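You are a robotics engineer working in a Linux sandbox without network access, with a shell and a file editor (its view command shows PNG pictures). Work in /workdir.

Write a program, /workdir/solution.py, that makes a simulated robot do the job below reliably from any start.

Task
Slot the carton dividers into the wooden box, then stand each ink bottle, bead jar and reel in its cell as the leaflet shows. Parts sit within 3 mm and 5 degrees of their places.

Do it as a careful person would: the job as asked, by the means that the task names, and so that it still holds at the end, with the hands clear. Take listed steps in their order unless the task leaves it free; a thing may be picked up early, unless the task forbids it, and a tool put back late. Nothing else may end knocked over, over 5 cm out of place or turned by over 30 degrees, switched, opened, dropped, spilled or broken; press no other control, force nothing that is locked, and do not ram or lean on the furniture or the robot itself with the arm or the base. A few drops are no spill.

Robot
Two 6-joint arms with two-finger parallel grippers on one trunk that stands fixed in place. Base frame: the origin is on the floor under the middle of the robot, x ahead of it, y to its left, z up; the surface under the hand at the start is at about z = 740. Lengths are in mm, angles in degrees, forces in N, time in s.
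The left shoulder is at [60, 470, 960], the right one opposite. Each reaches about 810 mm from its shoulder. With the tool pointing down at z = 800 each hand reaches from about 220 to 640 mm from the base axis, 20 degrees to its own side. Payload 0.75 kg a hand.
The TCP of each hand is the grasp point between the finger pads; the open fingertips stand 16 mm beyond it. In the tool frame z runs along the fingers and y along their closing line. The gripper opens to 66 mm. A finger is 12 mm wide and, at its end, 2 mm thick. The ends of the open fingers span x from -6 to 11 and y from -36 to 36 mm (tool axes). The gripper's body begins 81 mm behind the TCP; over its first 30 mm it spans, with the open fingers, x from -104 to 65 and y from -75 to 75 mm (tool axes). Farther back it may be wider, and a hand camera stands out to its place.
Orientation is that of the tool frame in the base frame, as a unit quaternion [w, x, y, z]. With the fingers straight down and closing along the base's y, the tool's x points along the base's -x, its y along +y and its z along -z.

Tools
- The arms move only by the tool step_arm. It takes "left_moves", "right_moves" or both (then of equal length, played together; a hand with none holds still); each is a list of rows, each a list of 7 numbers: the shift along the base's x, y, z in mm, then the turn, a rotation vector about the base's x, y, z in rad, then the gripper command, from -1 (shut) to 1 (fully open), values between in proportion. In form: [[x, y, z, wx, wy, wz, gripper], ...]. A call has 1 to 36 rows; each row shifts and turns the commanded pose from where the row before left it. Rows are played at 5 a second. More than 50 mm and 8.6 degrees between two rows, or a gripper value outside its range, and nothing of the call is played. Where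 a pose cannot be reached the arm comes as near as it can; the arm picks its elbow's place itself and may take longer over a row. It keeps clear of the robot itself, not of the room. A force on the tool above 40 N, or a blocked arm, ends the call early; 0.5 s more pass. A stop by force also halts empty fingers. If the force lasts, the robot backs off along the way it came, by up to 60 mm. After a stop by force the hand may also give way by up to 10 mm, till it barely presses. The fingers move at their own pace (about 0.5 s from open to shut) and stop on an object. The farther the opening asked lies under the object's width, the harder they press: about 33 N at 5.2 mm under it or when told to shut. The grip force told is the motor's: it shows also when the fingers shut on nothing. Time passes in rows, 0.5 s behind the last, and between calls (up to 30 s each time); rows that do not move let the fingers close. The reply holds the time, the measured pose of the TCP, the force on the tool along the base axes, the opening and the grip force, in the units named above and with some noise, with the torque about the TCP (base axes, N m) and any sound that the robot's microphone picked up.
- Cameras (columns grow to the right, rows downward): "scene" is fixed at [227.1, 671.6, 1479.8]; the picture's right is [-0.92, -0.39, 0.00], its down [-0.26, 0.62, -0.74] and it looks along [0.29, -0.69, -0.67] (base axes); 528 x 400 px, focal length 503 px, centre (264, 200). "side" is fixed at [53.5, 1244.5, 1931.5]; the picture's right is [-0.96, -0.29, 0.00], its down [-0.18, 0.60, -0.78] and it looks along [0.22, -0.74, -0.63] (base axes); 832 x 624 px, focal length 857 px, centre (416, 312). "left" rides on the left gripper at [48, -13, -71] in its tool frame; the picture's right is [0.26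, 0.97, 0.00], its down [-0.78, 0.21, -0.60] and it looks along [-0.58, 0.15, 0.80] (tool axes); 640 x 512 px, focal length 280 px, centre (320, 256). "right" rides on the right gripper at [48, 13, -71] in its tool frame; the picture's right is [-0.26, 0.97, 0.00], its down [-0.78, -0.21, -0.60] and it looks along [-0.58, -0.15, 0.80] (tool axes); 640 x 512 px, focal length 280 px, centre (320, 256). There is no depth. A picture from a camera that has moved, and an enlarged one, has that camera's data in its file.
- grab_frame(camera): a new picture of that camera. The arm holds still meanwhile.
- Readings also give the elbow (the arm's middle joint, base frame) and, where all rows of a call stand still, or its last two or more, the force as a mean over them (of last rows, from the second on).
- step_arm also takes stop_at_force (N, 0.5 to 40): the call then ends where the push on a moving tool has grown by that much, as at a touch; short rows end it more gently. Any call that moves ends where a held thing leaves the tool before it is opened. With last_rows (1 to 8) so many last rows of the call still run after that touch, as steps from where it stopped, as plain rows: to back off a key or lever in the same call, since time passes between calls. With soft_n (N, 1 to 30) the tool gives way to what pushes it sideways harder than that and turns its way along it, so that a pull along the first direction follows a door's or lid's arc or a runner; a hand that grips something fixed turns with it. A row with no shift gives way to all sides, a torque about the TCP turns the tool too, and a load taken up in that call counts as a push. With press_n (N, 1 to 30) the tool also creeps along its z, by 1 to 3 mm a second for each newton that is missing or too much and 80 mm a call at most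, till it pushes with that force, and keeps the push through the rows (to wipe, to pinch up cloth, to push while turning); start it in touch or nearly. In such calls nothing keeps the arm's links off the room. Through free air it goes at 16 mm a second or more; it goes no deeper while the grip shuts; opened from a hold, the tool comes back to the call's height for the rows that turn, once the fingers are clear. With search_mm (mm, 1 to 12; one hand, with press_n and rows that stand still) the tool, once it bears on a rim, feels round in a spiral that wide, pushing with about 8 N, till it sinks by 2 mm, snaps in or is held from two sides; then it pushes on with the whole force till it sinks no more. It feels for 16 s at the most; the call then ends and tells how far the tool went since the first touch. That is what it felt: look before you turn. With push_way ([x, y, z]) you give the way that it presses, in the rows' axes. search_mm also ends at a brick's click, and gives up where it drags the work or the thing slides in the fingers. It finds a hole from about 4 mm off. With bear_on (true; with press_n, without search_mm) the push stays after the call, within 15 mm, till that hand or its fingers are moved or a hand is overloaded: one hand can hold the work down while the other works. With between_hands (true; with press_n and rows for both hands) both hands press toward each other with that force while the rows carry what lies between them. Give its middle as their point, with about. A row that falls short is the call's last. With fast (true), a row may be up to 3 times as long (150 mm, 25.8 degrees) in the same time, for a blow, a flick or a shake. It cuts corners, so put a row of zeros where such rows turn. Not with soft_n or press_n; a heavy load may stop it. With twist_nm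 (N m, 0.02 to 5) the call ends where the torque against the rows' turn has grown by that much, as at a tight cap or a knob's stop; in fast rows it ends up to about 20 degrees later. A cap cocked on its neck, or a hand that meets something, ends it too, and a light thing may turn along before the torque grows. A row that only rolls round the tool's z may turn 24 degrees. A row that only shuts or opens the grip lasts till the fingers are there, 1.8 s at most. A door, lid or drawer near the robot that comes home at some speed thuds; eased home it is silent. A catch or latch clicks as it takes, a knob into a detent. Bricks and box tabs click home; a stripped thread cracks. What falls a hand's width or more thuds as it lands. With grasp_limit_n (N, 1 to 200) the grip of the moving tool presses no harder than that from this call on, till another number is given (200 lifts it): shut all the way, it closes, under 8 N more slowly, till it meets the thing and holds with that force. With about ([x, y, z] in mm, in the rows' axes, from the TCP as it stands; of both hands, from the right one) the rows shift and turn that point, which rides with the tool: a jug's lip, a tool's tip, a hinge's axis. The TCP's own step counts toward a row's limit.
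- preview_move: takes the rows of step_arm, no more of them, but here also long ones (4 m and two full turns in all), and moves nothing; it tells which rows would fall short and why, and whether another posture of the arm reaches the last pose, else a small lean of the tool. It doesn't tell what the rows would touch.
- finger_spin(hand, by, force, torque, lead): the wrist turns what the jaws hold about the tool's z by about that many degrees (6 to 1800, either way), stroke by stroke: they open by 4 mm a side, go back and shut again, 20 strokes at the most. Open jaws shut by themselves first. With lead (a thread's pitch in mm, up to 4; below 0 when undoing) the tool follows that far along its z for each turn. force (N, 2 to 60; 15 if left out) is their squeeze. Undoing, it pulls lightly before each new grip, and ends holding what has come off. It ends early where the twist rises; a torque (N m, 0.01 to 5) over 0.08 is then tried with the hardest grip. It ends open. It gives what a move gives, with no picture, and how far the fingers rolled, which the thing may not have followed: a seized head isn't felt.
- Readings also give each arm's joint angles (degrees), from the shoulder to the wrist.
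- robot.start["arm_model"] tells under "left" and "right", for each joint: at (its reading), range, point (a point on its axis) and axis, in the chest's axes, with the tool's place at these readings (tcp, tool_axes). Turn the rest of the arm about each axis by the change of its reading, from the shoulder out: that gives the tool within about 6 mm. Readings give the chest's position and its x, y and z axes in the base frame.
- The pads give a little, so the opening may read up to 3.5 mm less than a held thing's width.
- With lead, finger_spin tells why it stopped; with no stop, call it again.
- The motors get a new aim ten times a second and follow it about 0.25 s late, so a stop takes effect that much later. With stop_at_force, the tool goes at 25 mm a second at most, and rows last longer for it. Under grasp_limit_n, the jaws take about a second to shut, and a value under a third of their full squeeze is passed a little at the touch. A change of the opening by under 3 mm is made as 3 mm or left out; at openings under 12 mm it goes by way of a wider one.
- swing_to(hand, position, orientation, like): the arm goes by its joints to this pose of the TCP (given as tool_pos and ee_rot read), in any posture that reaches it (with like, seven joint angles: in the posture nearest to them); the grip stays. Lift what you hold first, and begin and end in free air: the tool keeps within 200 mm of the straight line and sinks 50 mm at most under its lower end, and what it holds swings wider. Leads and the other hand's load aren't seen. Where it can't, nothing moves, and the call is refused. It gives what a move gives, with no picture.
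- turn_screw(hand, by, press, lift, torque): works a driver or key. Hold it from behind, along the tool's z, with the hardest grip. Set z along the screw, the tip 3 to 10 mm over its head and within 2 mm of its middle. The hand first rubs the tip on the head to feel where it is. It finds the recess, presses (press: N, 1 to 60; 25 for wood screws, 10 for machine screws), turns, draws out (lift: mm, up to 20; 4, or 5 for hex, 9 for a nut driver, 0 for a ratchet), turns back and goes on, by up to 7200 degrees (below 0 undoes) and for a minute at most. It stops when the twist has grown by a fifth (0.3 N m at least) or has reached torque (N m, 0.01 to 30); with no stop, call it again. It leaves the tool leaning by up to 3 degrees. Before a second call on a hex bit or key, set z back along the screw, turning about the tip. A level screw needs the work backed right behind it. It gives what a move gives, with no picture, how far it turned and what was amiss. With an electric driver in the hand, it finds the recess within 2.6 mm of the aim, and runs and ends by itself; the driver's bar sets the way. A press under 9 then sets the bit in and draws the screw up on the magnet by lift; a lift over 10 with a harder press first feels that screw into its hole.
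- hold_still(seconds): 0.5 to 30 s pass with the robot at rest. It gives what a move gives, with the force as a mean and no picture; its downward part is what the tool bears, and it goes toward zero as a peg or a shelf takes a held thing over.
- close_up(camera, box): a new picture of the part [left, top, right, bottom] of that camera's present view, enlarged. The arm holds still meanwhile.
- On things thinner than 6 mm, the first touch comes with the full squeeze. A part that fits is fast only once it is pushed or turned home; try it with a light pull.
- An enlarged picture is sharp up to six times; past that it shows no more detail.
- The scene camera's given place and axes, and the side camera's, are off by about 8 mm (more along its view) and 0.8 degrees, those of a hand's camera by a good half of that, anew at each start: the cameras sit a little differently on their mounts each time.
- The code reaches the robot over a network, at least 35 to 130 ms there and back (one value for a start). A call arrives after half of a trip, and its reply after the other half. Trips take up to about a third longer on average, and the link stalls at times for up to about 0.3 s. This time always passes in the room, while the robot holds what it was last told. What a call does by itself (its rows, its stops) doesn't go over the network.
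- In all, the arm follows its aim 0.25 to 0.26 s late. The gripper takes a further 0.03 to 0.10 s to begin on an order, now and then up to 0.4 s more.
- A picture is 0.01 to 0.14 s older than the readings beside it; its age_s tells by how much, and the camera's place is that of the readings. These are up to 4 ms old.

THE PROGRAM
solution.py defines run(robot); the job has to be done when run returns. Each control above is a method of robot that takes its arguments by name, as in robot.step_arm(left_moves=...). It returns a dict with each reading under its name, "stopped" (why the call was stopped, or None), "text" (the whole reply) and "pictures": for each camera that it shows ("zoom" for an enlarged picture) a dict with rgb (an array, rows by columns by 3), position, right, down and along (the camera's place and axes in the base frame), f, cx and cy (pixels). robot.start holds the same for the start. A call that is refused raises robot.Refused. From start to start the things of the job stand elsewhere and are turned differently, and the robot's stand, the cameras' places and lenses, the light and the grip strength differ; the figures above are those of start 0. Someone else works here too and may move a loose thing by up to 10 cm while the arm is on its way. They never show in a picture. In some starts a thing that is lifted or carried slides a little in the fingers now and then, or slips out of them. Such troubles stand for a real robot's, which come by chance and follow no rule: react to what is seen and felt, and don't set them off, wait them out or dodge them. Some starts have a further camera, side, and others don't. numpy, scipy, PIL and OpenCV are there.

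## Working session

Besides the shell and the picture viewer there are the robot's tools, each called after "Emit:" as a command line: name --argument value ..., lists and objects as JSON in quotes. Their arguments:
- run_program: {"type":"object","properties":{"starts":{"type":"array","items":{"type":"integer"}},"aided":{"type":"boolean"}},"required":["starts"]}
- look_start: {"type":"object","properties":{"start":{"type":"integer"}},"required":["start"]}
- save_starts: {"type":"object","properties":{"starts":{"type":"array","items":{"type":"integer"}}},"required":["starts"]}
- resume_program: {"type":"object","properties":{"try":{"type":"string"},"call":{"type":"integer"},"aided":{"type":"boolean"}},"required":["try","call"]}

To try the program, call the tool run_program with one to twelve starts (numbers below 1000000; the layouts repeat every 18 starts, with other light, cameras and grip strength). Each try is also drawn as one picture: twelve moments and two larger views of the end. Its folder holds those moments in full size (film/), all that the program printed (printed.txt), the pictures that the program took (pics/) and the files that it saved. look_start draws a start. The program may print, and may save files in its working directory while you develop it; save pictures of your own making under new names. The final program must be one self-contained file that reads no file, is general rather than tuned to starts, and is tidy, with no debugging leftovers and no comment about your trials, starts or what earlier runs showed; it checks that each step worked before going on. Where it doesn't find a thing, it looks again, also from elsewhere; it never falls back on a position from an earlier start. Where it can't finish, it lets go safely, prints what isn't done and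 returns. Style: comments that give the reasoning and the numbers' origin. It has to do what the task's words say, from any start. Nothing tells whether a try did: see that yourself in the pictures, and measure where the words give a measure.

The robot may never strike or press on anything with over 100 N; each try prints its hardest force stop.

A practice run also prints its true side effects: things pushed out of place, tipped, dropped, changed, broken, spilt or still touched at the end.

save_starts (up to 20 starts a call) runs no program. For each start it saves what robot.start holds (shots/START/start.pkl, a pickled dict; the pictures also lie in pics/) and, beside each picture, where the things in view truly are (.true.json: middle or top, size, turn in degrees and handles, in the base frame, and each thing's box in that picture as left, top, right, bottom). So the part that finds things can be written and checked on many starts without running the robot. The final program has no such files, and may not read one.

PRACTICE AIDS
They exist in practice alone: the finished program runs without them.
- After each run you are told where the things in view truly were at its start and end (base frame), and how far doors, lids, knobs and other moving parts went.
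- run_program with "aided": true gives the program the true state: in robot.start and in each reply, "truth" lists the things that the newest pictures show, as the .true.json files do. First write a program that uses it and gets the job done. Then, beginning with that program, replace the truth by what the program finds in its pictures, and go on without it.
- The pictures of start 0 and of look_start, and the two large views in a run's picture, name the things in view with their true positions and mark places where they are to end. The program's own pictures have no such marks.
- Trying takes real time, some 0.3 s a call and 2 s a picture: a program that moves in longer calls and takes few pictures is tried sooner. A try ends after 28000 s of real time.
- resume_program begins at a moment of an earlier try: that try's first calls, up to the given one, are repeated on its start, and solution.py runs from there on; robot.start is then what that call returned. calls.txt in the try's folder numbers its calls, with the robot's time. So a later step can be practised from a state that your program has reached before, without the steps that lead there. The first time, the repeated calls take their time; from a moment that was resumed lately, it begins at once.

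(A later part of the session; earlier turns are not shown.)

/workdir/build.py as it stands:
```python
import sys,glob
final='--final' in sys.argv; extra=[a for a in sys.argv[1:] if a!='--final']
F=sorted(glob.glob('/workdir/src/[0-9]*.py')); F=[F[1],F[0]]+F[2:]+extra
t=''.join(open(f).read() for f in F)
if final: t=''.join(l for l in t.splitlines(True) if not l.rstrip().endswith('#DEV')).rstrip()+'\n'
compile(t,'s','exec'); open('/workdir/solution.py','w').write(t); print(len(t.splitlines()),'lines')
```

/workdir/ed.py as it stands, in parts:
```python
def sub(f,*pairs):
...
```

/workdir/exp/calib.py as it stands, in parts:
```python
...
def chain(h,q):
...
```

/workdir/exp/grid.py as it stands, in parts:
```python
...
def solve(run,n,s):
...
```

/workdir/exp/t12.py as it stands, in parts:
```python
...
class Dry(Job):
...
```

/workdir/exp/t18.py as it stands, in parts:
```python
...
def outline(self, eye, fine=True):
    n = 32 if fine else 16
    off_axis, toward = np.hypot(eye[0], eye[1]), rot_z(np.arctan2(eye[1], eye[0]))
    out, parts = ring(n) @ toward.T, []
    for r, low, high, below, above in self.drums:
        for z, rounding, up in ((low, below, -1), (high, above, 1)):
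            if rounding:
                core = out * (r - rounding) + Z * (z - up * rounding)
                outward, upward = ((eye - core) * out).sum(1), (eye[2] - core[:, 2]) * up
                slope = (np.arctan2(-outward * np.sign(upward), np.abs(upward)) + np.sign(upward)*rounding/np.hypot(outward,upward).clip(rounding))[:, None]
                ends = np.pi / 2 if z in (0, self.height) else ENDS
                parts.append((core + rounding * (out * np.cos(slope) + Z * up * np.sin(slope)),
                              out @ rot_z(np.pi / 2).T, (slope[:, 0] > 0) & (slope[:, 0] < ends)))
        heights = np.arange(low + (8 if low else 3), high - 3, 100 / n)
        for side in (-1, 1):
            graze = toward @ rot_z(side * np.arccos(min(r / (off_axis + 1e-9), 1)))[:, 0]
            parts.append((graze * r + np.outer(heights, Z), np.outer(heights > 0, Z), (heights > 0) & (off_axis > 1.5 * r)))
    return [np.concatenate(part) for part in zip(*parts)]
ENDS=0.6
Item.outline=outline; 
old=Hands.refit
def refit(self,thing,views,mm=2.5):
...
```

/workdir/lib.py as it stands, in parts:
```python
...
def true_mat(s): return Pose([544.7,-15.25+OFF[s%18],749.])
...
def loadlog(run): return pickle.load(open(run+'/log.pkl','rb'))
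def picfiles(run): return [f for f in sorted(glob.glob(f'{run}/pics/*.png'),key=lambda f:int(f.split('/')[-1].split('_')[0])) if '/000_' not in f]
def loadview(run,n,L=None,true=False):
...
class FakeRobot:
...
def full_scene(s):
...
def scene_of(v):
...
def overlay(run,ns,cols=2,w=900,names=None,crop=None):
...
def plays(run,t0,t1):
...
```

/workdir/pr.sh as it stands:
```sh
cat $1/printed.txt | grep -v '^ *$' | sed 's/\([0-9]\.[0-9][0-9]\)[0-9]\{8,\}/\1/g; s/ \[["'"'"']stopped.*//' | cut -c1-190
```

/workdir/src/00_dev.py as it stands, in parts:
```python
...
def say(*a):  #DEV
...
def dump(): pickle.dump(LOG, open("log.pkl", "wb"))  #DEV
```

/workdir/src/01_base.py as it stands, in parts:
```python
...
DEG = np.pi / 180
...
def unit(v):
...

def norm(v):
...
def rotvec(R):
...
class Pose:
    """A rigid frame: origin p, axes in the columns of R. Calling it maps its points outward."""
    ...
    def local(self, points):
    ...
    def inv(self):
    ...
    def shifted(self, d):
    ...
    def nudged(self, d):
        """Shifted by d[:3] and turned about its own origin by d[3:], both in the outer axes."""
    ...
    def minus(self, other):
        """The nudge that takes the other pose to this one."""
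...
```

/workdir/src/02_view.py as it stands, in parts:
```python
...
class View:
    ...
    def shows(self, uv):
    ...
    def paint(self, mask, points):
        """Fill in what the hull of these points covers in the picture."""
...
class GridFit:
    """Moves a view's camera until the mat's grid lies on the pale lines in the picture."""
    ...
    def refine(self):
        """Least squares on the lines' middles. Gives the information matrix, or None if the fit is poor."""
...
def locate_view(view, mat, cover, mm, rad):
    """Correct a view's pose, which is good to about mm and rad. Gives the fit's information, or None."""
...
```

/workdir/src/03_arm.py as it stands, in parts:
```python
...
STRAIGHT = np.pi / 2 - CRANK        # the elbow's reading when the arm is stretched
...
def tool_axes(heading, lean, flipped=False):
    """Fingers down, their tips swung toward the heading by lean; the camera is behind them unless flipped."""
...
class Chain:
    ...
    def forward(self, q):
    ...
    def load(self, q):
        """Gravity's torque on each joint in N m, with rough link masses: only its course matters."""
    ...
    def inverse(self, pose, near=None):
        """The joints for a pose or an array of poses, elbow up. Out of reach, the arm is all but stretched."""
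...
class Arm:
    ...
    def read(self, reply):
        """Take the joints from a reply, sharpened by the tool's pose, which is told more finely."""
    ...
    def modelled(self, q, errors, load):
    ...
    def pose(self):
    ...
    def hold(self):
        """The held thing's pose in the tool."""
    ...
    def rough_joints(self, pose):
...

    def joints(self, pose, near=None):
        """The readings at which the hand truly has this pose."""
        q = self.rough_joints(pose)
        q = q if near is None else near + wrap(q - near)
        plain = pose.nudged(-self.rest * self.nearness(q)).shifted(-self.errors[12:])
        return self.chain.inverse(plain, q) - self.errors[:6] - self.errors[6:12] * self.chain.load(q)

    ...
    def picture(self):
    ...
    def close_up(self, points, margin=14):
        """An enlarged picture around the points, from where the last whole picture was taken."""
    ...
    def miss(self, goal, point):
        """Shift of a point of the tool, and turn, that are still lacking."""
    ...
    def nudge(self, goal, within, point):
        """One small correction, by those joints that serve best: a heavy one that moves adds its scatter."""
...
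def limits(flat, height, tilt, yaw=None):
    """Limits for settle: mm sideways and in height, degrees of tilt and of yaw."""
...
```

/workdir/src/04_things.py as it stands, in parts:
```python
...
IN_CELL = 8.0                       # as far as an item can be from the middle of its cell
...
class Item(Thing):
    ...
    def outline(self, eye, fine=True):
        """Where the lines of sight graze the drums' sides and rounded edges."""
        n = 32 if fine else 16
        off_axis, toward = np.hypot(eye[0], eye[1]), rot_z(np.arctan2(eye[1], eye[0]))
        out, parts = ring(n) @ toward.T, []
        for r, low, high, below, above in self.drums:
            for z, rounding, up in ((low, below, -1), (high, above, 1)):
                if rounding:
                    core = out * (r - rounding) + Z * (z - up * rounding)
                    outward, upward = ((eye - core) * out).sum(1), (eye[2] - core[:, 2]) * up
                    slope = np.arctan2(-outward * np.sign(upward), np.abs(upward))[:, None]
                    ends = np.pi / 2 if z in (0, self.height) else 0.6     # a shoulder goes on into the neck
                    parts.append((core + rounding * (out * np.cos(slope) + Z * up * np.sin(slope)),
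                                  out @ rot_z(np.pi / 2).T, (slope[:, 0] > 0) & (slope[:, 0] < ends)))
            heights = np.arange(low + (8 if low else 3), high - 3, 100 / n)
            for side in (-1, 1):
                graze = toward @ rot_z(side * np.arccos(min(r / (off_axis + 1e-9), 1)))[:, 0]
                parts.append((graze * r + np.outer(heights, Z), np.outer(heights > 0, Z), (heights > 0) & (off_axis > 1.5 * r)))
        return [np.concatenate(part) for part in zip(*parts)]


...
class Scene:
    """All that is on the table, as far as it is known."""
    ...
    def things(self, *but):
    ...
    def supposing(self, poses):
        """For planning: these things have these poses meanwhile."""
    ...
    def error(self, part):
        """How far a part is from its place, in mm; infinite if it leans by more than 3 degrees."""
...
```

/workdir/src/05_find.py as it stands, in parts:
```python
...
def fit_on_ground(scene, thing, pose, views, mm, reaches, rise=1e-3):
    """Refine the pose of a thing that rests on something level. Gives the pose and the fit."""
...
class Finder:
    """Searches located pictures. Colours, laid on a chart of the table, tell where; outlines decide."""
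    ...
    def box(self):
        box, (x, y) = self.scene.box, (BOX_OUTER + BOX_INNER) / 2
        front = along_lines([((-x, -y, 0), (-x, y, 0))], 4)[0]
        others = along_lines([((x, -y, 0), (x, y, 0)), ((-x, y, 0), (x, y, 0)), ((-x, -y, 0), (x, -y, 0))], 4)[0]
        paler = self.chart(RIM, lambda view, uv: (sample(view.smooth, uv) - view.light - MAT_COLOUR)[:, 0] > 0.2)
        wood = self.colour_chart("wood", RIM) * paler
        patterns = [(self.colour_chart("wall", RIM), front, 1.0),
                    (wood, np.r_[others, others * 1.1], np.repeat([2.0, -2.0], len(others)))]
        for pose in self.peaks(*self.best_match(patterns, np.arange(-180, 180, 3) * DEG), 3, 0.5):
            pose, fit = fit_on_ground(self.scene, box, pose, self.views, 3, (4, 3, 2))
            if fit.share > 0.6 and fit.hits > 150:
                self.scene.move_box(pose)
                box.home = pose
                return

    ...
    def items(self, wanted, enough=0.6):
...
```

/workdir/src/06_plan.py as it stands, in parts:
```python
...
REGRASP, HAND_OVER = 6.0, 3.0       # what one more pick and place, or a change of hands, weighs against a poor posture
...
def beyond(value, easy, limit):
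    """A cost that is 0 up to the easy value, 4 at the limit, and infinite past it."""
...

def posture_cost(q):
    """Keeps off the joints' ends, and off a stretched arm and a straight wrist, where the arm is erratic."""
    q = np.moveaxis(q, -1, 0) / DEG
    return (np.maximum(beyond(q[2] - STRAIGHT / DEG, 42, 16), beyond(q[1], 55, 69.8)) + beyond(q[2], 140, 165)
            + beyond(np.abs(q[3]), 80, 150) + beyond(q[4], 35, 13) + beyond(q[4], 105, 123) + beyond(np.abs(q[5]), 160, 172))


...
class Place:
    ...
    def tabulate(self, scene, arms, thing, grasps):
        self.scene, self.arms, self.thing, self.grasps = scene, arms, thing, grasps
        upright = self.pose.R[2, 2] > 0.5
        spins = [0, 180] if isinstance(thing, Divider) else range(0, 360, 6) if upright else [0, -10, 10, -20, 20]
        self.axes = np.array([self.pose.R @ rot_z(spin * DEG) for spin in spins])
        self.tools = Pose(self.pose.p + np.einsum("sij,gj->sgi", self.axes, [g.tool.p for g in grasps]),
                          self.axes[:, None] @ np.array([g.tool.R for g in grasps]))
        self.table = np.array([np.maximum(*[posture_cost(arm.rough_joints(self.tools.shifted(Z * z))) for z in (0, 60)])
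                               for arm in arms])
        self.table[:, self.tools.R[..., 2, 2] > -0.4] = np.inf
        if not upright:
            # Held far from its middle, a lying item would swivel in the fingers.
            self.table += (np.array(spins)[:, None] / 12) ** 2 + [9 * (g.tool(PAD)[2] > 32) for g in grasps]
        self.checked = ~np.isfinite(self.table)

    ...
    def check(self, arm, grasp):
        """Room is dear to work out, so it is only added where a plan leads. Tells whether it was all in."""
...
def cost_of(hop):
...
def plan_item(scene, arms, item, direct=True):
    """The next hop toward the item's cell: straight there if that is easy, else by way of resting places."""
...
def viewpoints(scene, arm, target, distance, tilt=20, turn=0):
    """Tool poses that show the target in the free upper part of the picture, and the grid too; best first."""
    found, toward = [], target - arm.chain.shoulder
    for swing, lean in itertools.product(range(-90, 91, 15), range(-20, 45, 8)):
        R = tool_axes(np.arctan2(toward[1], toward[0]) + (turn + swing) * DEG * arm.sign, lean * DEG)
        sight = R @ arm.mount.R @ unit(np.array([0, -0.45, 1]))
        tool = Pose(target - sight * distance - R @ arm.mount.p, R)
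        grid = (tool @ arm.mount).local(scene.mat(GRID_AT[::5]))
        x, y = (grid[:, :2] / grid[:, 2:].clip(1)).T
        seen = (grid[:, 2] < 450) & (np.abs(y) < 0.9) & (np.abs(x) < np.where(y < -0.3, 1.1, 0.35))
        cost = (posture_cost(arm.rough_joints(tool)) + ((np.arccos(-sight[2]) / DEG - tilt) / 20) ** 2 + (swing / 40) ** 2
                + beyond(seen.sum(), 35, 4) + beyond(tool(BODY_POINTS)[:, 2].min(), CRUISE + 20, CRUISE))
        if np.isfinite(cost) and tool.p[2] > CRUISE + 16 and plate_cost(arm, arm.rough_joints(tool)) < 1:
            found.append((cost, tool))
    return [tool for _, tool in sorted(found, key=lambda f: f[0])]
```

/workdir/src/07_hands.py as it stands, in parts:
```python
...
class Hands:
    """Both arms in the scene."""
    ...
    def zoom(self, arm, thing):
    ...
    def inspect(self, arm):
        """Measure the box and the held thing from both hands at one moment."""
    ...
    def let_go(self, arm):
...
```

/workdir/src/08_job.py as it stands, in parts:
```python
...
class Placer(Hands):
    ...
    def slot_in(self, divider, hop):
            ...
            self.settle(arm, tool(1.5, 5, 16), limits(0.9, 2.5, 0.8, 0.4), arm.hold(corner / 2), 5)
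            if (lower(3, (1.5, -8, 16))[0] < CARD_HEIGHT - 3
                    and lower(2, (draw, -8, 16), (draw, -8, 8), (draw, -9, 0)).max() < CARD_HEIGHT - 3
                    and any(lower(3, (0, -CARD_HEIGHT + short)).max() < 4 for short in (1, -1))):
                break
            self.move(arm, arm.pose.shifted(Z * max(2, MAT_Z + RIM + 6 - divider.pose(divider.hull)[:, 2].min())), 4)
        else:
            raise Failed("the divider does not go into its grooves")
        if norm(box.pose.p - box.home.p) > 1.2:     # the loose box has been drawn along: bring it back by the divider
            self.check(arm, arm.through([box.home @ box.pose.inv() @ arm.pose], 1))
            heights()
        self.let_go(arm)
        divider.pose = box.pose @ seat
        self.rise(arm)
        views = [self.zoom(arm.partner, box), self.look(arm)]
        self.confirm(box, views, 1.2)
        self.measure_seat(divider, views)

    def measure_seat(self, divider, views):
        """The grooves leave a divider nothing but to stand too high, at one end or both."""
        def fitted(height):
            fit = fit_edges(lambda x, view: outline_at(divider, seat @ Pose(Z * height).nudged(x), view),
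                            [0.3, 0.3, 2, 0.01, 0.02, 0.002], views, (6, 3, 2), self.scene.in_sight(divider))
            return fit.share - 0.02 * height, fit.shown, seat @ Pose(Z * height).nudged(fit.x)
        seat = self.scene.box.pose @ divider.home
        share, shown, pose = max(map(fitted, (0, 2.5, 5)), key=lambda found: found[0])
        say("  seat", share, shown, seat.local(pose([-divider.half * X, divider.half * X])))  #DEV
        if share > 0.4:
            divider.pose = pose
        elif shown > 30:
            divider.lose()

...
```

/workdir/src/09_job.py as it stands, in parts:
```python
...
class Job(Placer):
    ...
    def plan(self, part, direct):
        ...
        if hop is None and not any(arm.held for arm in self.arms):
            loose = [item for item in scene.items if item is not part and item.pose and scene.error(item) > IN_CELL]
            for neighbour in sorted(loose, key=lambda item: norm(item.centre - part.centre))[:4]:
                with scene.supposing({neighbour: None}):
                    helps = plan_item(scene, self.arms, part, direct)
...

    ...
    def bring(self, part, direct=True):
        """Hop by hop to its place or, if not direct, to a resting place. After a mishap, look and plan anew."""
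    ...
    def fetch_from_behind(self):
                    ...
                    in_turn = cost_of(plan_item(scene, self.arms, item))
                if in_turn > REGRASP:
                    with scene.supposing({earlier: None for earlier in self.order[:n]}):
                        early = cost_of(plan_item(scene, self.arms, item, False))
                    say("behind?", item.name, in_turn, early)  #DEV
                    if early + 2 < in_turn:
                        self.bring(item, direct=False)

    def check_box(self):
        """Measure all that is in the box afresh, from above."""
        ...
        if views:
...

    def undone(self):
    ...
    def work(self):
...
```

```bash
cd /workdir; cat ed.py; cat exp/t7.py | head -30; ./py - <<'E'
from ed import sub
sub('04','''                    slope = np.arctan2(-outward * np.sign(upward), np.abs(upward))[:, None]
''','''                    slope = np.arctan2((rounding - outward) * np.sign(upward), np.abs(upward))[:, None]
''','''        return [np.concatenate(part) for part in zip(*parts)]


def ring''','''        points, ways, facing = [np.concatenate(part) for part in zip(*parts)]
        if self.kind == "bottle":
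            # Where cap and body overlap, the one edge is hidden and the other has the same colour on both sides.
            sight = (eye - points) / (eye[2] - points[:, 2:] + 1e-9)
            for r, low, high, _, above in self.drums:
                for z in ((low + high) / 2, high - above):
                    facing &= norm((points + sight * (z - points[:, 2:]))[:, :2]) > r - 0.4
        return points, ways, facing


def ring''')
sub('03','''    def joints(self, pose, near=None):
''','''    def actual_joints(self, pose):
        """The angles that the end stops go by. Near full stretch they are up to 5 degrees off the readings,
        which agree best with the pictures in the middle of the arm's reach."""
        q = self.chain.inverse(Pose(self.chain.shoulder + [400, 0, -100], tool_axes(0, 0)))
        return self.chain.inverse(pose.shifted(self.chain.forward(q).p - self.modelled(q, self.errors, self.chain.load(q)).p))

    def joints(self, pose, near=None):
''')
sub('06','''def posture_cost(q):
    """Keeps off the joints' ends, and off a stretched arm and a straight wrist, where the arm is erratic."""
    q = np.moveaxis(q, -1, 0) / DEG
    return (np.maximum(beyond(q[2] - STRAIGHT / DEG, 42, 16), beyond(q[1], 55, 69.8)) + beyond(q[2], 140, 165)
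            + beyond(np.abs(q[3]), 80, 150) + beyond(q[4], 35, 13) + beyond(q[4], 105, 123) + beyond(np.abs(q[5]), 160, 172))
''','''def posture_cost(arm, tool):
    """Keeps off the joints' ends, and off a stretched arm and a straight wrist, where the arm is erratic."""
    q, actual = (np.moveaxis(joints(tool), -1, 0) / DEG for joints in (arm.rough_joints, arm.actual_joints))
    shoulder = np.maximum(q[1], actual[1] - 1)      # it can be told to go to 70 degrees; its end stop is at 72
    return (np.maximum(beyond(q[2] - STRAIGHT / DEG, 42, 16), beyond(shoulder, 55, 69.8)) + beyond(q[2], 140, 165)
            + beyond(np.abs(q[3]), 80, 150) + beyond(q[4], 35, 13) + beyond(q[4], 105, 123) + beyond(np.abs(q[5]), 160, 172))
''','''        self.table = np.array([np.maximum(*[posture_cost(arm.rough_joints(self.tools.shifted(Z * z))) for z in (0, 60)])
                               for arm in arms])
''','''        self.table = np.array([np.maximum(*[posture_cost(arm, self.tools.shifted(Z * z)) for z in (0, 60)]) for arm in arms])
''','posture_cost(arm.rough_joints(tool)) +','posture_cost(arm, tool) +')
sub('09',('            loose = [item for item in scene.items if item is not part','                with scene.supposing({neighbour: None})'),
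'''            others = sorted((item for item in scene.items if item is not part and item.pose),
                            key=lambda item: norm(item.centre - part.centre))
            for neighbour in sorted(others[:6], key=lambda item: scene.error(item) < IN_CELL):     # loose ones first
''',('''                if in_turn > REGRASP:''','''    def check_box'''),'''                if in_turn > REGRASP:
                    with scene.supposing({earlier: None for earlier in self.order[:n]}):
                        free, fetched = (cost_of(plan_item(scene, self.arms, item, direct)) for direct in (True, False))
                    say("behind?", item.name, in_turn, free, fetched)  #DEV
                    if free + 1.5 < in_turn and fetched < in_turn + REGRASP / 2:
                        self.bring(item, direct=False)

''')
E
sed -n '/def plan(self/,/def carry_out/p;/def fetch_from/,/def check_box/p' src/09_job.py
```

```text
def sub(f,*pairs):
    import glob
    p=glob.glob(f'/workdir/src/{f}*')[0] if f[0].isdigit() else f; t=open(p).read()
    for a,b in zip(pairs[::2],pairs[1::2]):
        if isinstance(a,tuple): i=t.index(a[0]); j=t.index(a[1],i+1) if a[1] else len(t); t=t[:i]+b+t[j:]
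        else:
            assert t.count(a)==1,(t.count(a),a); t=t.replace(a,b)
    open(p,'w').write(t)
from lib import *
import time
for s in map(int,sys.argv[1:]) if sys.argv[1:] else SURV:
    V=allviews(f'runs/008_start{s}'); T=true_scene(s); S=Scene(T.mat); t0=time.time(); F=Finder(S,V)
    F.box(); t1=time.time(); F.dividers(S.dividers); t2=time.time(); F.items(S.items); t3=time.time()
    B=S.box.pose
    print(s,'t %.0f %.0f %.0f'%(t1-t0,t2-t1,t3-t2),'box',B and (np.round(B.p[:2]),round(rotvec(B.R)[2]/DEG,1)),'div',[d.pose and round(float(norm(np.r_[(d.pose.p[0]-425)%40-20,d.pose.p[1]-245-OFF[s%18]])),1) for d in S.dividers],'sc',np.array([i.score for i in S.items]),'black',S.items[-1].pose and S.items[-1].centre.round())
    for a,b in zip(S.items,T.items):
        if a.pose is None: print('   MISSING',a.name)
        elif b.pose is not None and (norm(a.centre-b.centre)>1.5 or a.pose.R[:,2]@b.pose.R[:,2]<.99): print('   off',a.name,a.centre,b.centre,a.pose.R[:,2]@b.pose.R[:,2])
    def plan(self, part, direct):
        """The part to move next, and how. That is a neighbour if it stands in the way."""
        scene = self.scene
        if isinstance(part, Divider):
            return part, plan_divider(scene, self.arms, part)
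        hop = plan_item(scene, self.arms, part, direct)
        if hop is None and not any(arm.held for arm in self.arms):
            others = sorted((item for item in scene.items if item is not part and item.pose),
                            key=lambda item: norm(item.centre - part.centre))
            for neighbour in sorted(others[:6], key=lambda item: scene.error(item) < IN_CELL):     # loose ones first
                with scene.supposing({neighbour: None}):
                    helps = plan_item(scene, self.arms, part, direct)
                aside = helps and plan_item(scene, self.arms, neighbour, False)
                if aside:
                    return neighbour, aside
        return part, hop

    def carry_out(self, part, hop):
    def fetch_from_behind(self):
        """An item behind the box is reached low over it. Where earlier ones would bar that, it comes forward now."""
        scene = self.scene
        for n, item in enumerate(self.order):
            if n and item.pose and scene.box.pose and norm(item.centre - scene.box.centre) < 300:
                with scene.supposing({earlier: scene.box.pose @ earlier.home for earlier in self.order[:n]}):
                    in_turn = cost_of(plan_item(scene, self.arms, item))
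                if in_turn > REGRASP:
                    with scene.supposing({earlier: None for earlier in self.order[:n]}):
                        free, fetched = (cost_of(plan_item(scene, self.arms, item, direct)) for direct in (True, False))
                    say("behind?", item.name, in_turn, free, fetched)  #DEV
                    if free + 1.5 < in_turn and fetched < in_turn + REGRASP / 2:
                        self.bring(item, direct=False)

    def check_box(self):
```

```bash
cd /workdir; ./py - <<'E'
from ed import sub
sub('08',('''        if norm(box.pose.p - box.home.p) > 1.2:''','''        self.let_go(arm)
        divider.pose = box.pose @ seat'''),'''        if all(self.scene.error(other) < IN_CELL for other in self.scene.dividers):
            self.return_box(arm, seat)
''','''    def measure_seat(''','''    def return_box(self, arm, seat):
        """Slotting in draws the loose box along by a few mm. The last divider serves as a handle to put it back."""
        box = self.scene.box
        for _ in range(6):
            if norm(box.home(box.hull) - box.pose(box.hull)).max() > 1:
                play = np.clip(box.home(seat.p) - box.pose(seat.p), -0.4, 0.4)      # of the divider in its grooves
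                goal = (box.home @ seat @ arm.hold.inv()).shifted(play + 0.7 * Z)
                self.check(arm, arm.nudge(goal, limits(0.3, 1.2, 0.6, 0.15), arm.hold.p))
                self.inspect(arm)
                say("  box off", box.pose.minus(box.home) * [1, 1, 1, 0, 0, 57.3], arm.miss(goal, arm.hold.p) * [1, 1, 1, 57.3, 57.3, 57.3])  #DEV

    def measure_seat(''')
sub('05','''                box.home = pose
''','''                box.home = box.home if box.home and norm(box.home.p - pose.p) < 10 else pose
''')
E
sh pr.sh runs/014_start39 | grep -B12 -A6 'While' | cut -c1-140; (./py exp/t7.py 17 19 20 21 22 > /tmp/a.txt 2>&1 &  ./py exp/t7.py 24 29 31 32 34 > /tmp/b.txt 2>&1; wait); cat /tmp/a.txt /tmp/b.txt | cut -c1-230
```

```text
4/3 p0 empty 0.0 22.9
12/10 p2 empty 0.0 25.4
49/40 p16 found; lost: []
49/40 p16 long divider L20f x-64 h17>445,7(6.2)
83/42 p17   refit long divider True [0.09 0.09 0.02] 0.93 102
88/45 p18   refit long divider True [-0.09 0.14 0.04] 0.93 76
89/46 p18   at grasp [-0.61 0.25 -1.27 -0.15 0.79 -0.2]
90/47 p18   shut 2.0 1.2 32.7
98/53 p21   refit box True [-1.28 -1.59 -0.0] 0.38 320
98/53 p21   refit box True [-1.29 -1.6 -0.0] 0.40 320
While bringing the long divider: the box is not where it was.
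107/58 p23 found; lost: []
107/58 p23 long divider L20f x-63 h18>445,6(5.6)
120/64 p26   refit box True [-0.07 -0.09 -0.01] 0.97 324
120/64 p26   hold long divider 0.66 0.93 [0.96 0.04 -0.28] [1.02 0.19 -0.38] opening 1.2
133/70 p29   hold long divider 0.94 0.94 [0.94 -0.08 -0.56] [0.93 -0.07 -0.28] opening 1.2
138/75 p29   at grasp [-0.04 -0.7 0.69 0.29 0.12 0.01]
17 t 2 2 29 box (array([525., -15.]), np.float64(-0.0)) div [0.1, 0.1, 0.1, 0.2, 0.1] sc [0.9  0.89 0.82 0.82 0.61 0.79 0.73 0.92 0.88 0.89 0.72 0.86] black [ 323. -245.  766.]
19 t 2 2 13 box (array([525.,  35.]), np.float64(0.0)) div [0.1, 0.1, 0.2, 0.2, 0.1] sc [0.93 0.9  0.87 0.95 0.9  0.75 0.86 0.91 0.86 0.9  0.85 0.86] black [ 345. -257.  766.]
20 t 2 2 17 box (array([525.,  85.]), np.float64(-0.0)) div [0.1, 0.1, 0.1, 0.1, 0.0] sc [0.94 0.88 0.86 0.83 0.85 0.74 0.69 0.89 0.89 0.96 0.77 0.91] black [ 399. -204.  775.]
21 t 2 3 28 box (array([525., -15.]), np.float64(0.0)) div [0.1, 0.1, 0.1, 0.1, 0.2] sc [0.92 0.9  0.9  0.84 0.89 0.8  0.77 0.87 0.85 0.88 0.73 0.82] black [ 377. -373.  766.]
22 t 2 2 15 box (array([525., -15.]), np.float64(0.0)) div [0.1, 0.1, 0.1, 0.1, 0.1] sc [0.87 0.88 0.91 0.82 0.8  0.73 0.74 0.88 0.82 0.85 0.8  0.75] black [ 440. -237.  775.]
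24 t 2 2 13 box (array([525., -15.]), np.float64(0.0)) div [0.1, 0.0, 0.1, 0.2, 0.1] sc [0.91 0.86 0.92 0.82 0.89 0.73 0.79 0.89 0.86 0.95 0.75 0.75] black [ 461. -353.  775.]
29 t 2 2 13 box (array([525., -65.]), np.float64(0.0)) div [0.0, 0.1, 0.1, 0.1, 0.1] sc [0.86 0.93 0.93 0.81 0.88 0.69 0.83 0.91 0.86 0.85 0.76 0.88] black [ 337. -307.  766.]
31 t 2 2 31 box (array([525.,  85.]), np.float64(0.0)) div [0.1, 0.0, 0.1, 0.1, 0.0] sc [0.92 0.89 0.81 0.74 0.54 0.82 0.77 0.88 0.88 0.88 0.78 0.92] black [ 348. -185.  756.]
   MISSING pink jar
32 t 2 2 27 box (array([525.,  35.]), np.float64(0.0)) div [0.1, 0.1, 0.1, 0.2, 0.1] sc [0.94 0.9  0.83 0.82 0.93 0.76 0.79 0.84 0.88 0.93 0.74 0.9 ] black [ 353. -298.  756.]
34 t 2 2 13 box (array([ 525., -115.]), np.float64(0.0)) div [0.0, 0.0, 0.1, 0.1, 0.0] sc [0.92 0.93 0.82 0.89 0.92 0.83 0.83 0.89 0.9  0.93 0.78 0.89] black [ 285. -391.  766.]
```

```bash
cd /workdir; ./py - <<'E'
from lib import *
np.set_printoptions(precision=2,suppress=True,linewidth=220)
run='runs/014_start39'; L=loadlog(run)
for n in (17,24):
    v=loadview(run,n,L); S=scene_of(v); print(n,S.mat.local(S.box.pose.p),rotvec(S.mat.R.T@S.box.pose.R)/DEG)
import lib
of=lib.fit_on_ground
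def f(scene,thing,pose,*a,**k):
    p,fit=of(scene,thing,pose,*a,**k); print(scene.mat.local(pose.p),rotvec(scene.mat.R.T@pose.R)[2]/DEG,'->',scene.mat.local(p.p),'%.2f'%(rotvec(scene.mat.R.T@p.R)[2]/DEG),'%.2f'%fit.share,fit.shown); return p,fit
lib.fit_on_ground=f
for run in sorted(glob.glob('runs/014_start*')):
    L=loadlog(run); V=[loadview(run,l['n'],L) for l in L if l['kind']=='view' and l['n']<=16 and l['located']]
    S=Scene(V[0].mat); Finder(S,V).box()
E
```

```text
17 [-19.76   0.19  -0.  ] [0. 0. 0.]
24 [-19.77   0.27  -0.  ] [0. 0. 0.]
[-20.   0.   0.] 0.0 -> [-19.76   0.19  -0.  ] 0.00 0.98 1522
[-20.   0.   0.] 0.0 -> [-19.77   0.17  -0.  ] 0.01 0.97 1570
[-20.  -0.   0.] 0.0 -> [-19.77   0.15  -0.  ] 0.02 0.96 1598
[-20.   0.   0.] 0.0 -> [-19.71   0.23  -0.  ] -0.01 0.96 1470
[-20.   0.   0.] 0.0 -> [-19.69   0.22  -0.  ] -0.01 0.98 1487
[-20.  -0.   0.] 0.0 -> [-19.72   0.24  -0.  ] -0.01 0.97 1725
[-20.   0.   0.] 0.0 -> [-19.78   0.21  -0.  ] 0.00 0.97 1551
[-20.   0.   0.] 0.0 -> [-19.77   0.23  -0.  ] -0.01 0.97 1695
```

```bash
cd /workdir; ./py - <<'E'
from lib import *
np.set_printoptions(precision=2,suppress=True,linewidth=220)
run='runs/014_start39'; L=loadlog(run)
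for l in L:
    if l['kind']=='view' and 17<=l['n']<=26: print(l['n'],l['hand'],l.get('by'),l['located'],l.get('moved',np.zeros(6))*[1,1,1,57,57,57])
overlay(run,[19,20,21],3,520,['box','long'])
# all large corrections after the survey
for run in sorted(glob.glob('runs/014_start*')):
    V=[l for l in loadlog(run) if l['kind']=='view' and l['n']>16 and 'moved' in l]
    print(run,len(V),'unlocated',sum(not l['located'] for l in V),'bybox',sum(l['by']=='box' for l in V),[(l['n'],round(float(norm(l['moved'][:3])),1),round(float(norm(l['moved'][3:])/DEG),1)) for l in V if norm(l['moved'][:3])>5 or norm(l['moved'][3:])>1.5*DEG])
E
```

```text
17 left grid True [ 0.45 -0.88  0.38 -0.08 -0.08  0.1 ]
18 left grid True [-0.18 -0.54  0.14  0.1  -0.02 -0.1 ]
19 right grid True [ 0.31  0.67 -2.64 -0.43  0.04  0.01]
20 right None True [0. 0. 0. 0. 0. 0.]
21 left grid True [ 0.18 -1.02 -0.03  0.26 -0.24 -0.07]
22 right grid True [ 0.4  -0.    0.08 -0.07  0.06  0.1 ]
23 right grid True [-0.02 -0.2  -1.23 -0.12 -0.1   0.03]
24 right grid True [ 0.3   0.32 -0.71 -0.18  0.02 -0.02]
25 right None True [0. 0. 0. 0. 0. 0.]
26 left grid True [ 0.15 -0.33 -0.29  0.06  0.01  0.14]
runs/014_start39 184 unlocated 2 bybox 6 []
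runs/014_start40 195 unlocated 6 bybox 4 []
runs/014_start42 162 unlocated 1 bybox 2 []
runs/014_start46 178 unlocated 5 bybox 5 []
runs/014_start49 178 unlocated 6 bybox 4 []
runs/014_start50 170 unlocated 4 bybox 6 []
runs/014_start54 163 unlocated 1 bybox 0 []
runs/014_start55 163 unlocated 1 bybox 4 []
```

View /workdir/pics/m.png

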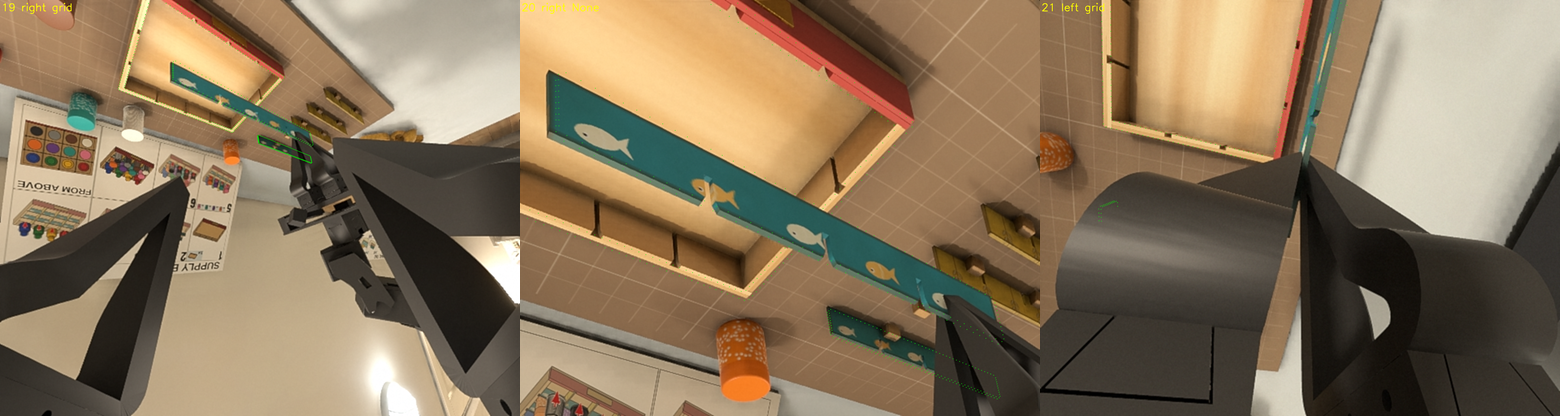

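```bash
cd /workdir; ./py - <<'E'
from lib import *
np.set_printoptions(precision=2,suppress=True,linewidth=220)
def told(f):
    j=json.load(open(f[:-4]+'.json')); u,_,vt=np.linalg.svd(np.stack([j[k] for k in ("right","down","along")],1)); return Pose(j['position'],u@vt),j
for run in sorted(glob.glob('runs/014_start*')):
    s=int(run.split('start')[-1]); A={a.hand:a for a in Hands(FakeRobot(s),None).arms}; F=picfiles(run); D=[]
    V=[l for l in loadlog(run) if l['kind']=='view' and 'moved' in l]
    for l in V:
        T,j=told(F[l['n']-1]); P=A[l['hand']].chain.forward(l['q']); D.append(np.r_[P.local(T.p),l['hand']=='left'])
    D=np.array(D); d=np.zeros(len(D))
    for h in (0,1): m=D[:,3]==h; d[m]=norm(D[m,:3]-np.median(D[m,:3],0))
    print(s,j.get('age_s'),np.percentile(d,[50,90,97]),[(V[i]['n'],round(float(d[i]),1),round(float(norm(V[i]['moved'][:3])),1)) for i in np.argsort(-d)[:6]])
print(j.keys())
plays('runs/014_start39',90,100)
E
```

```text
39 0.074 [1.41 2.66 2.98] [(204, 3.2, 0.6), (169, 3.1, 0.7), (255, 3.0, 0.2), (193, 3.0, 0.7), (175, 3.0, 0.5), (191, 3.0, 1.3)]
40 0.025 [0.76 1.83 2.07] [(191, 2.5, 0.6), (192, 2.3, 0.3), (270, 2.2, 0.8), (317, 2.1, 0.2), (158, 2.1, 0.4), (285, 2.1, 0.4)]
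42 0.108 [0.89 1.47 1.7 ] [(129, 2.0, 0.3), (128, 2.0, 0.7), (238, 1.9, 0.2), (126, 1.8, 0.2), (114, 1.7, 1.9), (118, 1.7, 0.2)]
46 0.038 [1.04 2.27 2.48] [(280, 2.7, 2.1), (116, 2.6, 1.5), (206, 2.6, 0.9), (128, 2.6, 0.2), (122, 2.6, 0.4), (118, 2.5, 0.2)]
49 0.099 [0.97 2.19 2.37] [(269, 2.6, 0.8), (132, 2.5, 0.6), (156, 2.4, 1.4), (12, 2.4, 2.3), (210, 2.4, 0.3), (270, 2.4, 0.0)]
50 0.054 [0.84 1.66 1.88] [(257, 2.8, 1.1), (228, 2.2, 0.2), (226, 2.1, 0.6), (150, 2.0, 0.7), (131, 1.9, 0.9), (207, 1.9, 0.4)]
54 0.045 [1.34 2.62 2.71] [(70, 3.2, 0.8), (231, 2.8, 0.3), (176, 2.7, 0.2), (229, 2.7, 0.3), (225, 2.7, 0.9), (139, 2.7, 0.3)]
55 0.039 [0.97 1.73 1.96] [(188, 2.2, 0.5), (211, 2.1, 0.4), (29, 2.0, 1.3), (129, 2.0, 0.1), (164, 2.0, 0.2), (160, 2.0, 0.4)]
dict_keys(['position', 'right', 'down', 'along', 'f', 'cx', 'cy', 'age_s'])
90 l 4 [565.4 315.1 767. ] o 1.2 F [-2.  0. -0.] q [-10.  47.  75. -23.  57. -87.] off [-0.1  1.1  0.5  0.2  0.1 -0.1] trim [-0.1  0.1  0.1]
93 l 12 [564.9 314.9 880.7] o 1.2 F [-0. -0. -4.] q [-10.  37.  70. -20.  71. -93.] off [ 0.1  1.9  1.1 -0.1 -0.2  0.3] trim [-0.1  0.1  0.1]
96 l 9 [443.9  70.4 894.1] o 1.2 F [ 6. -6. -1.] q [ -41.   35.   70.  -16.   63. -124.] off [ 0.   2.2 -0.1 -0.   0.6  0.5] trim [-0.1  0.1  0.2]
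98 r 9 [ 366.3  -80.2 1023.5] o 66.0 F [-4. -5. -1.] q [51.  4. 98.  2. 44.  2.] off [-0.1  0.4  0.9 -0.1  0.6 -0.2] trim [-0.1 -0.1  0.3]
```

```bash
cd /workdir; ./py - <<'E'
from lib import *
np.set_printoptions(precision=2,suppress=True,linewidth=220)
run='runs/014_start39'; L=loadlog(run)
V={n:loadview(run,n,L) for n in (19,20,21)}
print(V[20].told.minus(V[19].told)*[1,1,1,57,57,57])
for n,v in V.items():
    S=scene_of(V[19]); sc=v.f/norm(S.box.centre-v.pose.p)
    p,f=fit_on_ground(S,S.box,S.box.pose,[v],3,(max(3,4*sc),4,2,2),0.02); print(n,p.minus(S.box.pose),f.share,f.shown)
    e=v.pose; i=locate_view(v,S.mat,v.hidden,3,.01); print('   grid',i is not None,v.pose.minus(e)*[1,1,1,57,57,57])
# zoom pose errors over a run
for run in ('runs/014_start39','runs/014_start40'):
    L=loadlog(run); E=[]
    for l in L:
        if l['kind']=='view' and l.get('zoom'):
            v=loadview(run,l['n'],L); S=scene_of(v); e=v.pose; cover=v.hidden.copy()
            for t in S.things(): v.paint(cover,t.pose(t.hull))
            i=GridFit(v,S.mat,cover).refine()
            if i is not None: c=S.box.centre; d=v.pose(e.local(c))-c; d-=unit(c-e.p)*(d@unit(c-e.p)); E.append((round(float(norm(d)),1),l['n']))
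            else: E.append((-1,l['n']))
    print(len(E),sum(e<0 for e,n in E),sorted(E)[::-1][:25])
E
```

```text
[ 0.1   0.2   0.    0.07 -0.07 -0.  ]
19 [-0.08  0.16 -0.    0.    0.   -0.  ] 0.9761189 288
   grid True [-0.06  0.27  0.01 -0.03 -0.   -0.02]
20 [-1.42 -1.59 -0.    0.    0.   -0.  ] 0.746391 164
   grid True [ 0.42 -0.31 -0.31  0.18 -0.14  0.06]
21 [-0.03  0.01 -0.    0.    0.    0.  ] 0.9808917 157
   grid True [-0.05 -0.22 -0.14  0.04 -0.02  0.02]
96 30 [(1.4, 20), (1.3, 196), (1.2, 194), (1.2, 190), (1.1, 192), (0.9, 212), (0.6, 287), (0.6, 185), (0.5, 285), (0.5, 137), (0.5, 131), (0.5, 129), (0.5, 127), (0.4, 168), (0.4, 151), (0.4, 110), (0.4, 93), (0.3, 228), (0.3, 183), (0.3, 153), (0.3, 147), (0.3, 118), (0.3, 108), (0.3, 89), (0.3, 37)]
114 22 [(1.3, 273), (1.1, 271), (1.1, 269), (1.1, 267), (0.8, 194), (0.7, 108), (0.6, 314), (0.6, 245), (0.5, 320), (0.5, 318), (0.5, 316), (0.5, 290), (0.5, 288), (0.5, 247), (0.5, 243), (0.5, 241), (0.5, 86), (0.5, 75), (0.5, 73), (0.5, 71), (0.4, 227), (0.4, 207), (0.4, 165), (0.4, 84), (0.3, 312)]
```

```bash
cd /workdir; ./py - <<'E'
from ed import sub
sub('03','''        model_info = np.diag([1 / 0.7] * 3 + [1 / 0.003] * 3) ** 2
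''','','np.linalg.inv(model_info)','np.linalg.inv(self.TRUST)',
'''        expected = self.pose @ self.mount
        camera = expected.nudged(np.linalg.solve(info + model_info, info @ camera.minus(expected)))
''','''        camera = self.blend(self.pose @ self.mount, camera, info)
''','''    def learn(self, camera, info):''','''    def blend(self, expected, seen, info):
        return expected.nudged(np.linalg.solve(info + self.TRUST, info @ seen.minus(expected)))

    def learn(self, camera, info):''','''0.01, 0.01, 0.03, 25, 25, 3]
''','''0.01, 0.01, 0.03, 25, 25, 3]
    TRUST = np.diag([1 / 0.7] * 3 + [1 / 0.003] * 3) ** 2       # with these fitted, the model is good to 0.7 mm
''')
sub('07','''        cover = view.hidden.copy()
        for thing in self.scene.things():
            view.paint(cover, thing.pose(thing.hull))
''','','locate_view(view, self.scene.mat, cover, mm, rad)','locate_view(view, self.scene.mat, self.cover(view), mm, rad)',
'''    def zoom(self, arm, thing):
        view = arm.close_up(thing.pose(thing.hull))
        self.hide_other_hand(arm, view)
''','''    def zoom(self, arm, thing):
        """An enlarged picture. The arm creeps a little as it stands, so the grid is used again where it shows."""
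        view = arm.close_up(thing.pose(thing.hull))
        self.hide_other_hand(arm, view)
        expected, info = view.pose, GridFit(view, self.scene.mat, self.cover(view)).refine()
        view.pose = expected if info is None else arm.blend(expected, view.pose, info)
''','''    def hide_other_hand(''','''    def cover(self, view):
        mask = view.hidden.copy()
        for thing in self.scene.things():
            view.paint(mask, thing.pose(thing.hull))
        return mask

    def hide_other_hand(''')
E
python3 build.py
(./py exp/t12.py 0 1 2 3 4 5 6 7 8 > /tmp/a.txt 2>&1 &  ./py exp/t12.py 9 10 11 12 13 14 15 16 17 > /tmp/b.txt 2>&1; wait); cat /tmp/a.txt /tmp/b.txt | sed 's/ [a-z]*:[LR][0-9]*f\?h[0-9]*>([0-3]\.[0-9])//g' | cut -c1-420
```

```text
2162 lines
0 [red 7.3 6.4] red:R46h54>(7.3) orange:L40h43>(5.6) UNDONE [] 11s
1 [red 7.4 7.4] [pink 6.7 4.3] pink:R0h36>314,4(6.7) [brown inf 5.4] brown:L48h41>464,194(11.8) red:R36fh50>334,-75(7.4) blue:R130h26>444,-224L(24.2) blue:R60h25>444,-125(9.3) white:R40h48>(5.5) UNDONE [] 17s
2 [red 7.0 7.0] [brown inf 7.0] brown:L52h48>464,244(13.3) yellow:R48fh26>434,-75(11.1) green:R80fh26>463,-75L(18.8) green:R36fh26>434,-75(8.3) red:R36fh50>434,-75(7.0) teal:L48fh36>(4.4) pink:R0h36>314,4(6.7) white:L46h48>(4.7) UNDONE [] 26s
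3 yellow:R48fh26>434,-185(10.4) green:R90fh26>459,-199L(18.2) green:R36fh26>434,-185(8.5) red:R46h54>(4.0) pink:R52fh26>444,-225(16.1) orange:L40h43>(5.7) white:R40h48>(4.4) UNDONE [] 23s
4 green:R120fh26>434,-194L(25.7) green:R60h25>434,-165(9.5) red:R46h54>(4.3) teal:L43h43>(4.3) UNDONE [] 17s
5 UNDONE [] 7s
6 [brown 8.4 7.5] grey:R20fh41>444,-175(6.3) green:R130h26>505,-315L(35.6) green:R60h25>314,4(19.1) red:R46h54>(5.1) brown:L52fh41>(8.4) UNDONE [] 19s
7 [teal 12.8 6.0] teal:L46h43>464,144(12.5) [white 9.5 4.4] white:R48h41>444,-175(11.4) red:R46h54>(4.0) UNDONE [] 14s
8 [brown 9.5 4.4] brown:R48h41>444,-175(11.0) red:R46h54>(4.0) UNDONE [] 11s
9 [purple 6.5 3.3] red:R46h54>(4.0) purple:R46h43>(6.5) orange:L40h43>(5.3) white:R40h48>(4.0) UNDONE [] 18s
10 [red 7.6 7.6] [teal 7.7 7.7] [purple inf 6.3] purple:L49h43>464,244(12.7) red:R40fh50>444,-75(7.6) teal:R46h43>(7.7) UNDONE [] 16s
11 grey:R8fh41>434,-235(6.3) green:R120h26>450,69L(26.3) green:L48fh26>464,94(9.5) UNDONE [] 19s
12 red:R46h54>(4.1) teal:L43h43>(4.1) UNDONE [] 7s
13 [teal 9.6 9.6] [white 7.2 6.3] teal:R49h43>(9.6) pink:R90fh26>465,-137L(18.3) pink:R36fh26>314,4(8.6) grey:R90fh26>470,-75L(18.0) grey:R36fh26>444,-75(8.4) white:R32fh41>314,4(7.2) black:R48fh26>444,-75(10.1) UNDONE [] 30s
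14 [red 6.8 6.8] [teal inf 8.4] teal:L52h43>464,194(14.7) red:R16fh50>314,4(6.8) grey:R130h26>467,-208L(23.1) grey:R36fh26>444,-125(8.3) black:R48fh26>444,-125(12.5) UNDONE [] 21s
15 red:R46h54>(4.0) UNDONE [] 6s
16 UNDONE [] 6s
17 [teal 6.9 4.6] red:R46h54>(4.4) teal:R43h43>(6.9) grey:R130h26>467,-188L(22.1) grey:R36fh26>444,-175(8.3) UNDONE [] 19s
```

```bash
cd /workdir; cat > exp/t19.py <<'E'
# dry planner with arm errors fitted in real runs
import sys; A0=sys.argv[1:]; sys.argv=sys.argv[:1]
exec(open('exp/t12.py').read())
import os,io,contextlib
def errs():
    if os.path.exists('exp/errs.pkl'): return pickle.load(open('exp/errs.pkl','rb'))
    E={}
    for run in sorted(glob.glob('runs/014_start*')):
        s=int(run.split('start')[-1]); A={a.hand:a for a in Hands(FakeRobot(s),None).arms}
        for l in loadlog(run):
            if l['kind']=='view' and l.get('by')=='grid' and l['n']<120:
                a=A[l['hand']]; a.q=l['q']; a.mount=Pose(*l['mount']); a.learn(true_mat(s)@Pose(*l['mat']).inv()@Pose(*l['cam']),np.diag([3.]*3+[1000]*3)**2)
        E[s]=[a.errors for a in A.values()]
    pickle.dump(E,open('exp/errs.pkl','wb')); return E
E=errs()
for s in map(int,A0):
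    out=[]
    for k,e in E.items():
        S,A=full_scene(s); O=[]; J=Dry(FakeRobot(s),S)
        for a,x in zip(J.arms,e): a.errors=x
        with contextlib.redirect_stdout(io.StringIO()): J.work()
        u=[p.name for p in J.undone() if p.pose]
        out.append('%d:%d/%.0f%s'%(k,sum(':' in o for o in O),max(float(o.split('(')[-1][:-1]) for o in O if ':' in o),u or ''))
    print(s,*out,flush=True)
E
./py exp/t19.py; (nohup ./py exp/t19.py 6 1 2 3 4 0 7 8 > /tmp/a.txt 2>&1 &  nohup ./py exp/t19.py 10 11 13 14 17 9 12 > /tmp/b.txt 2>&1 &)
```

```text
(no output)
```

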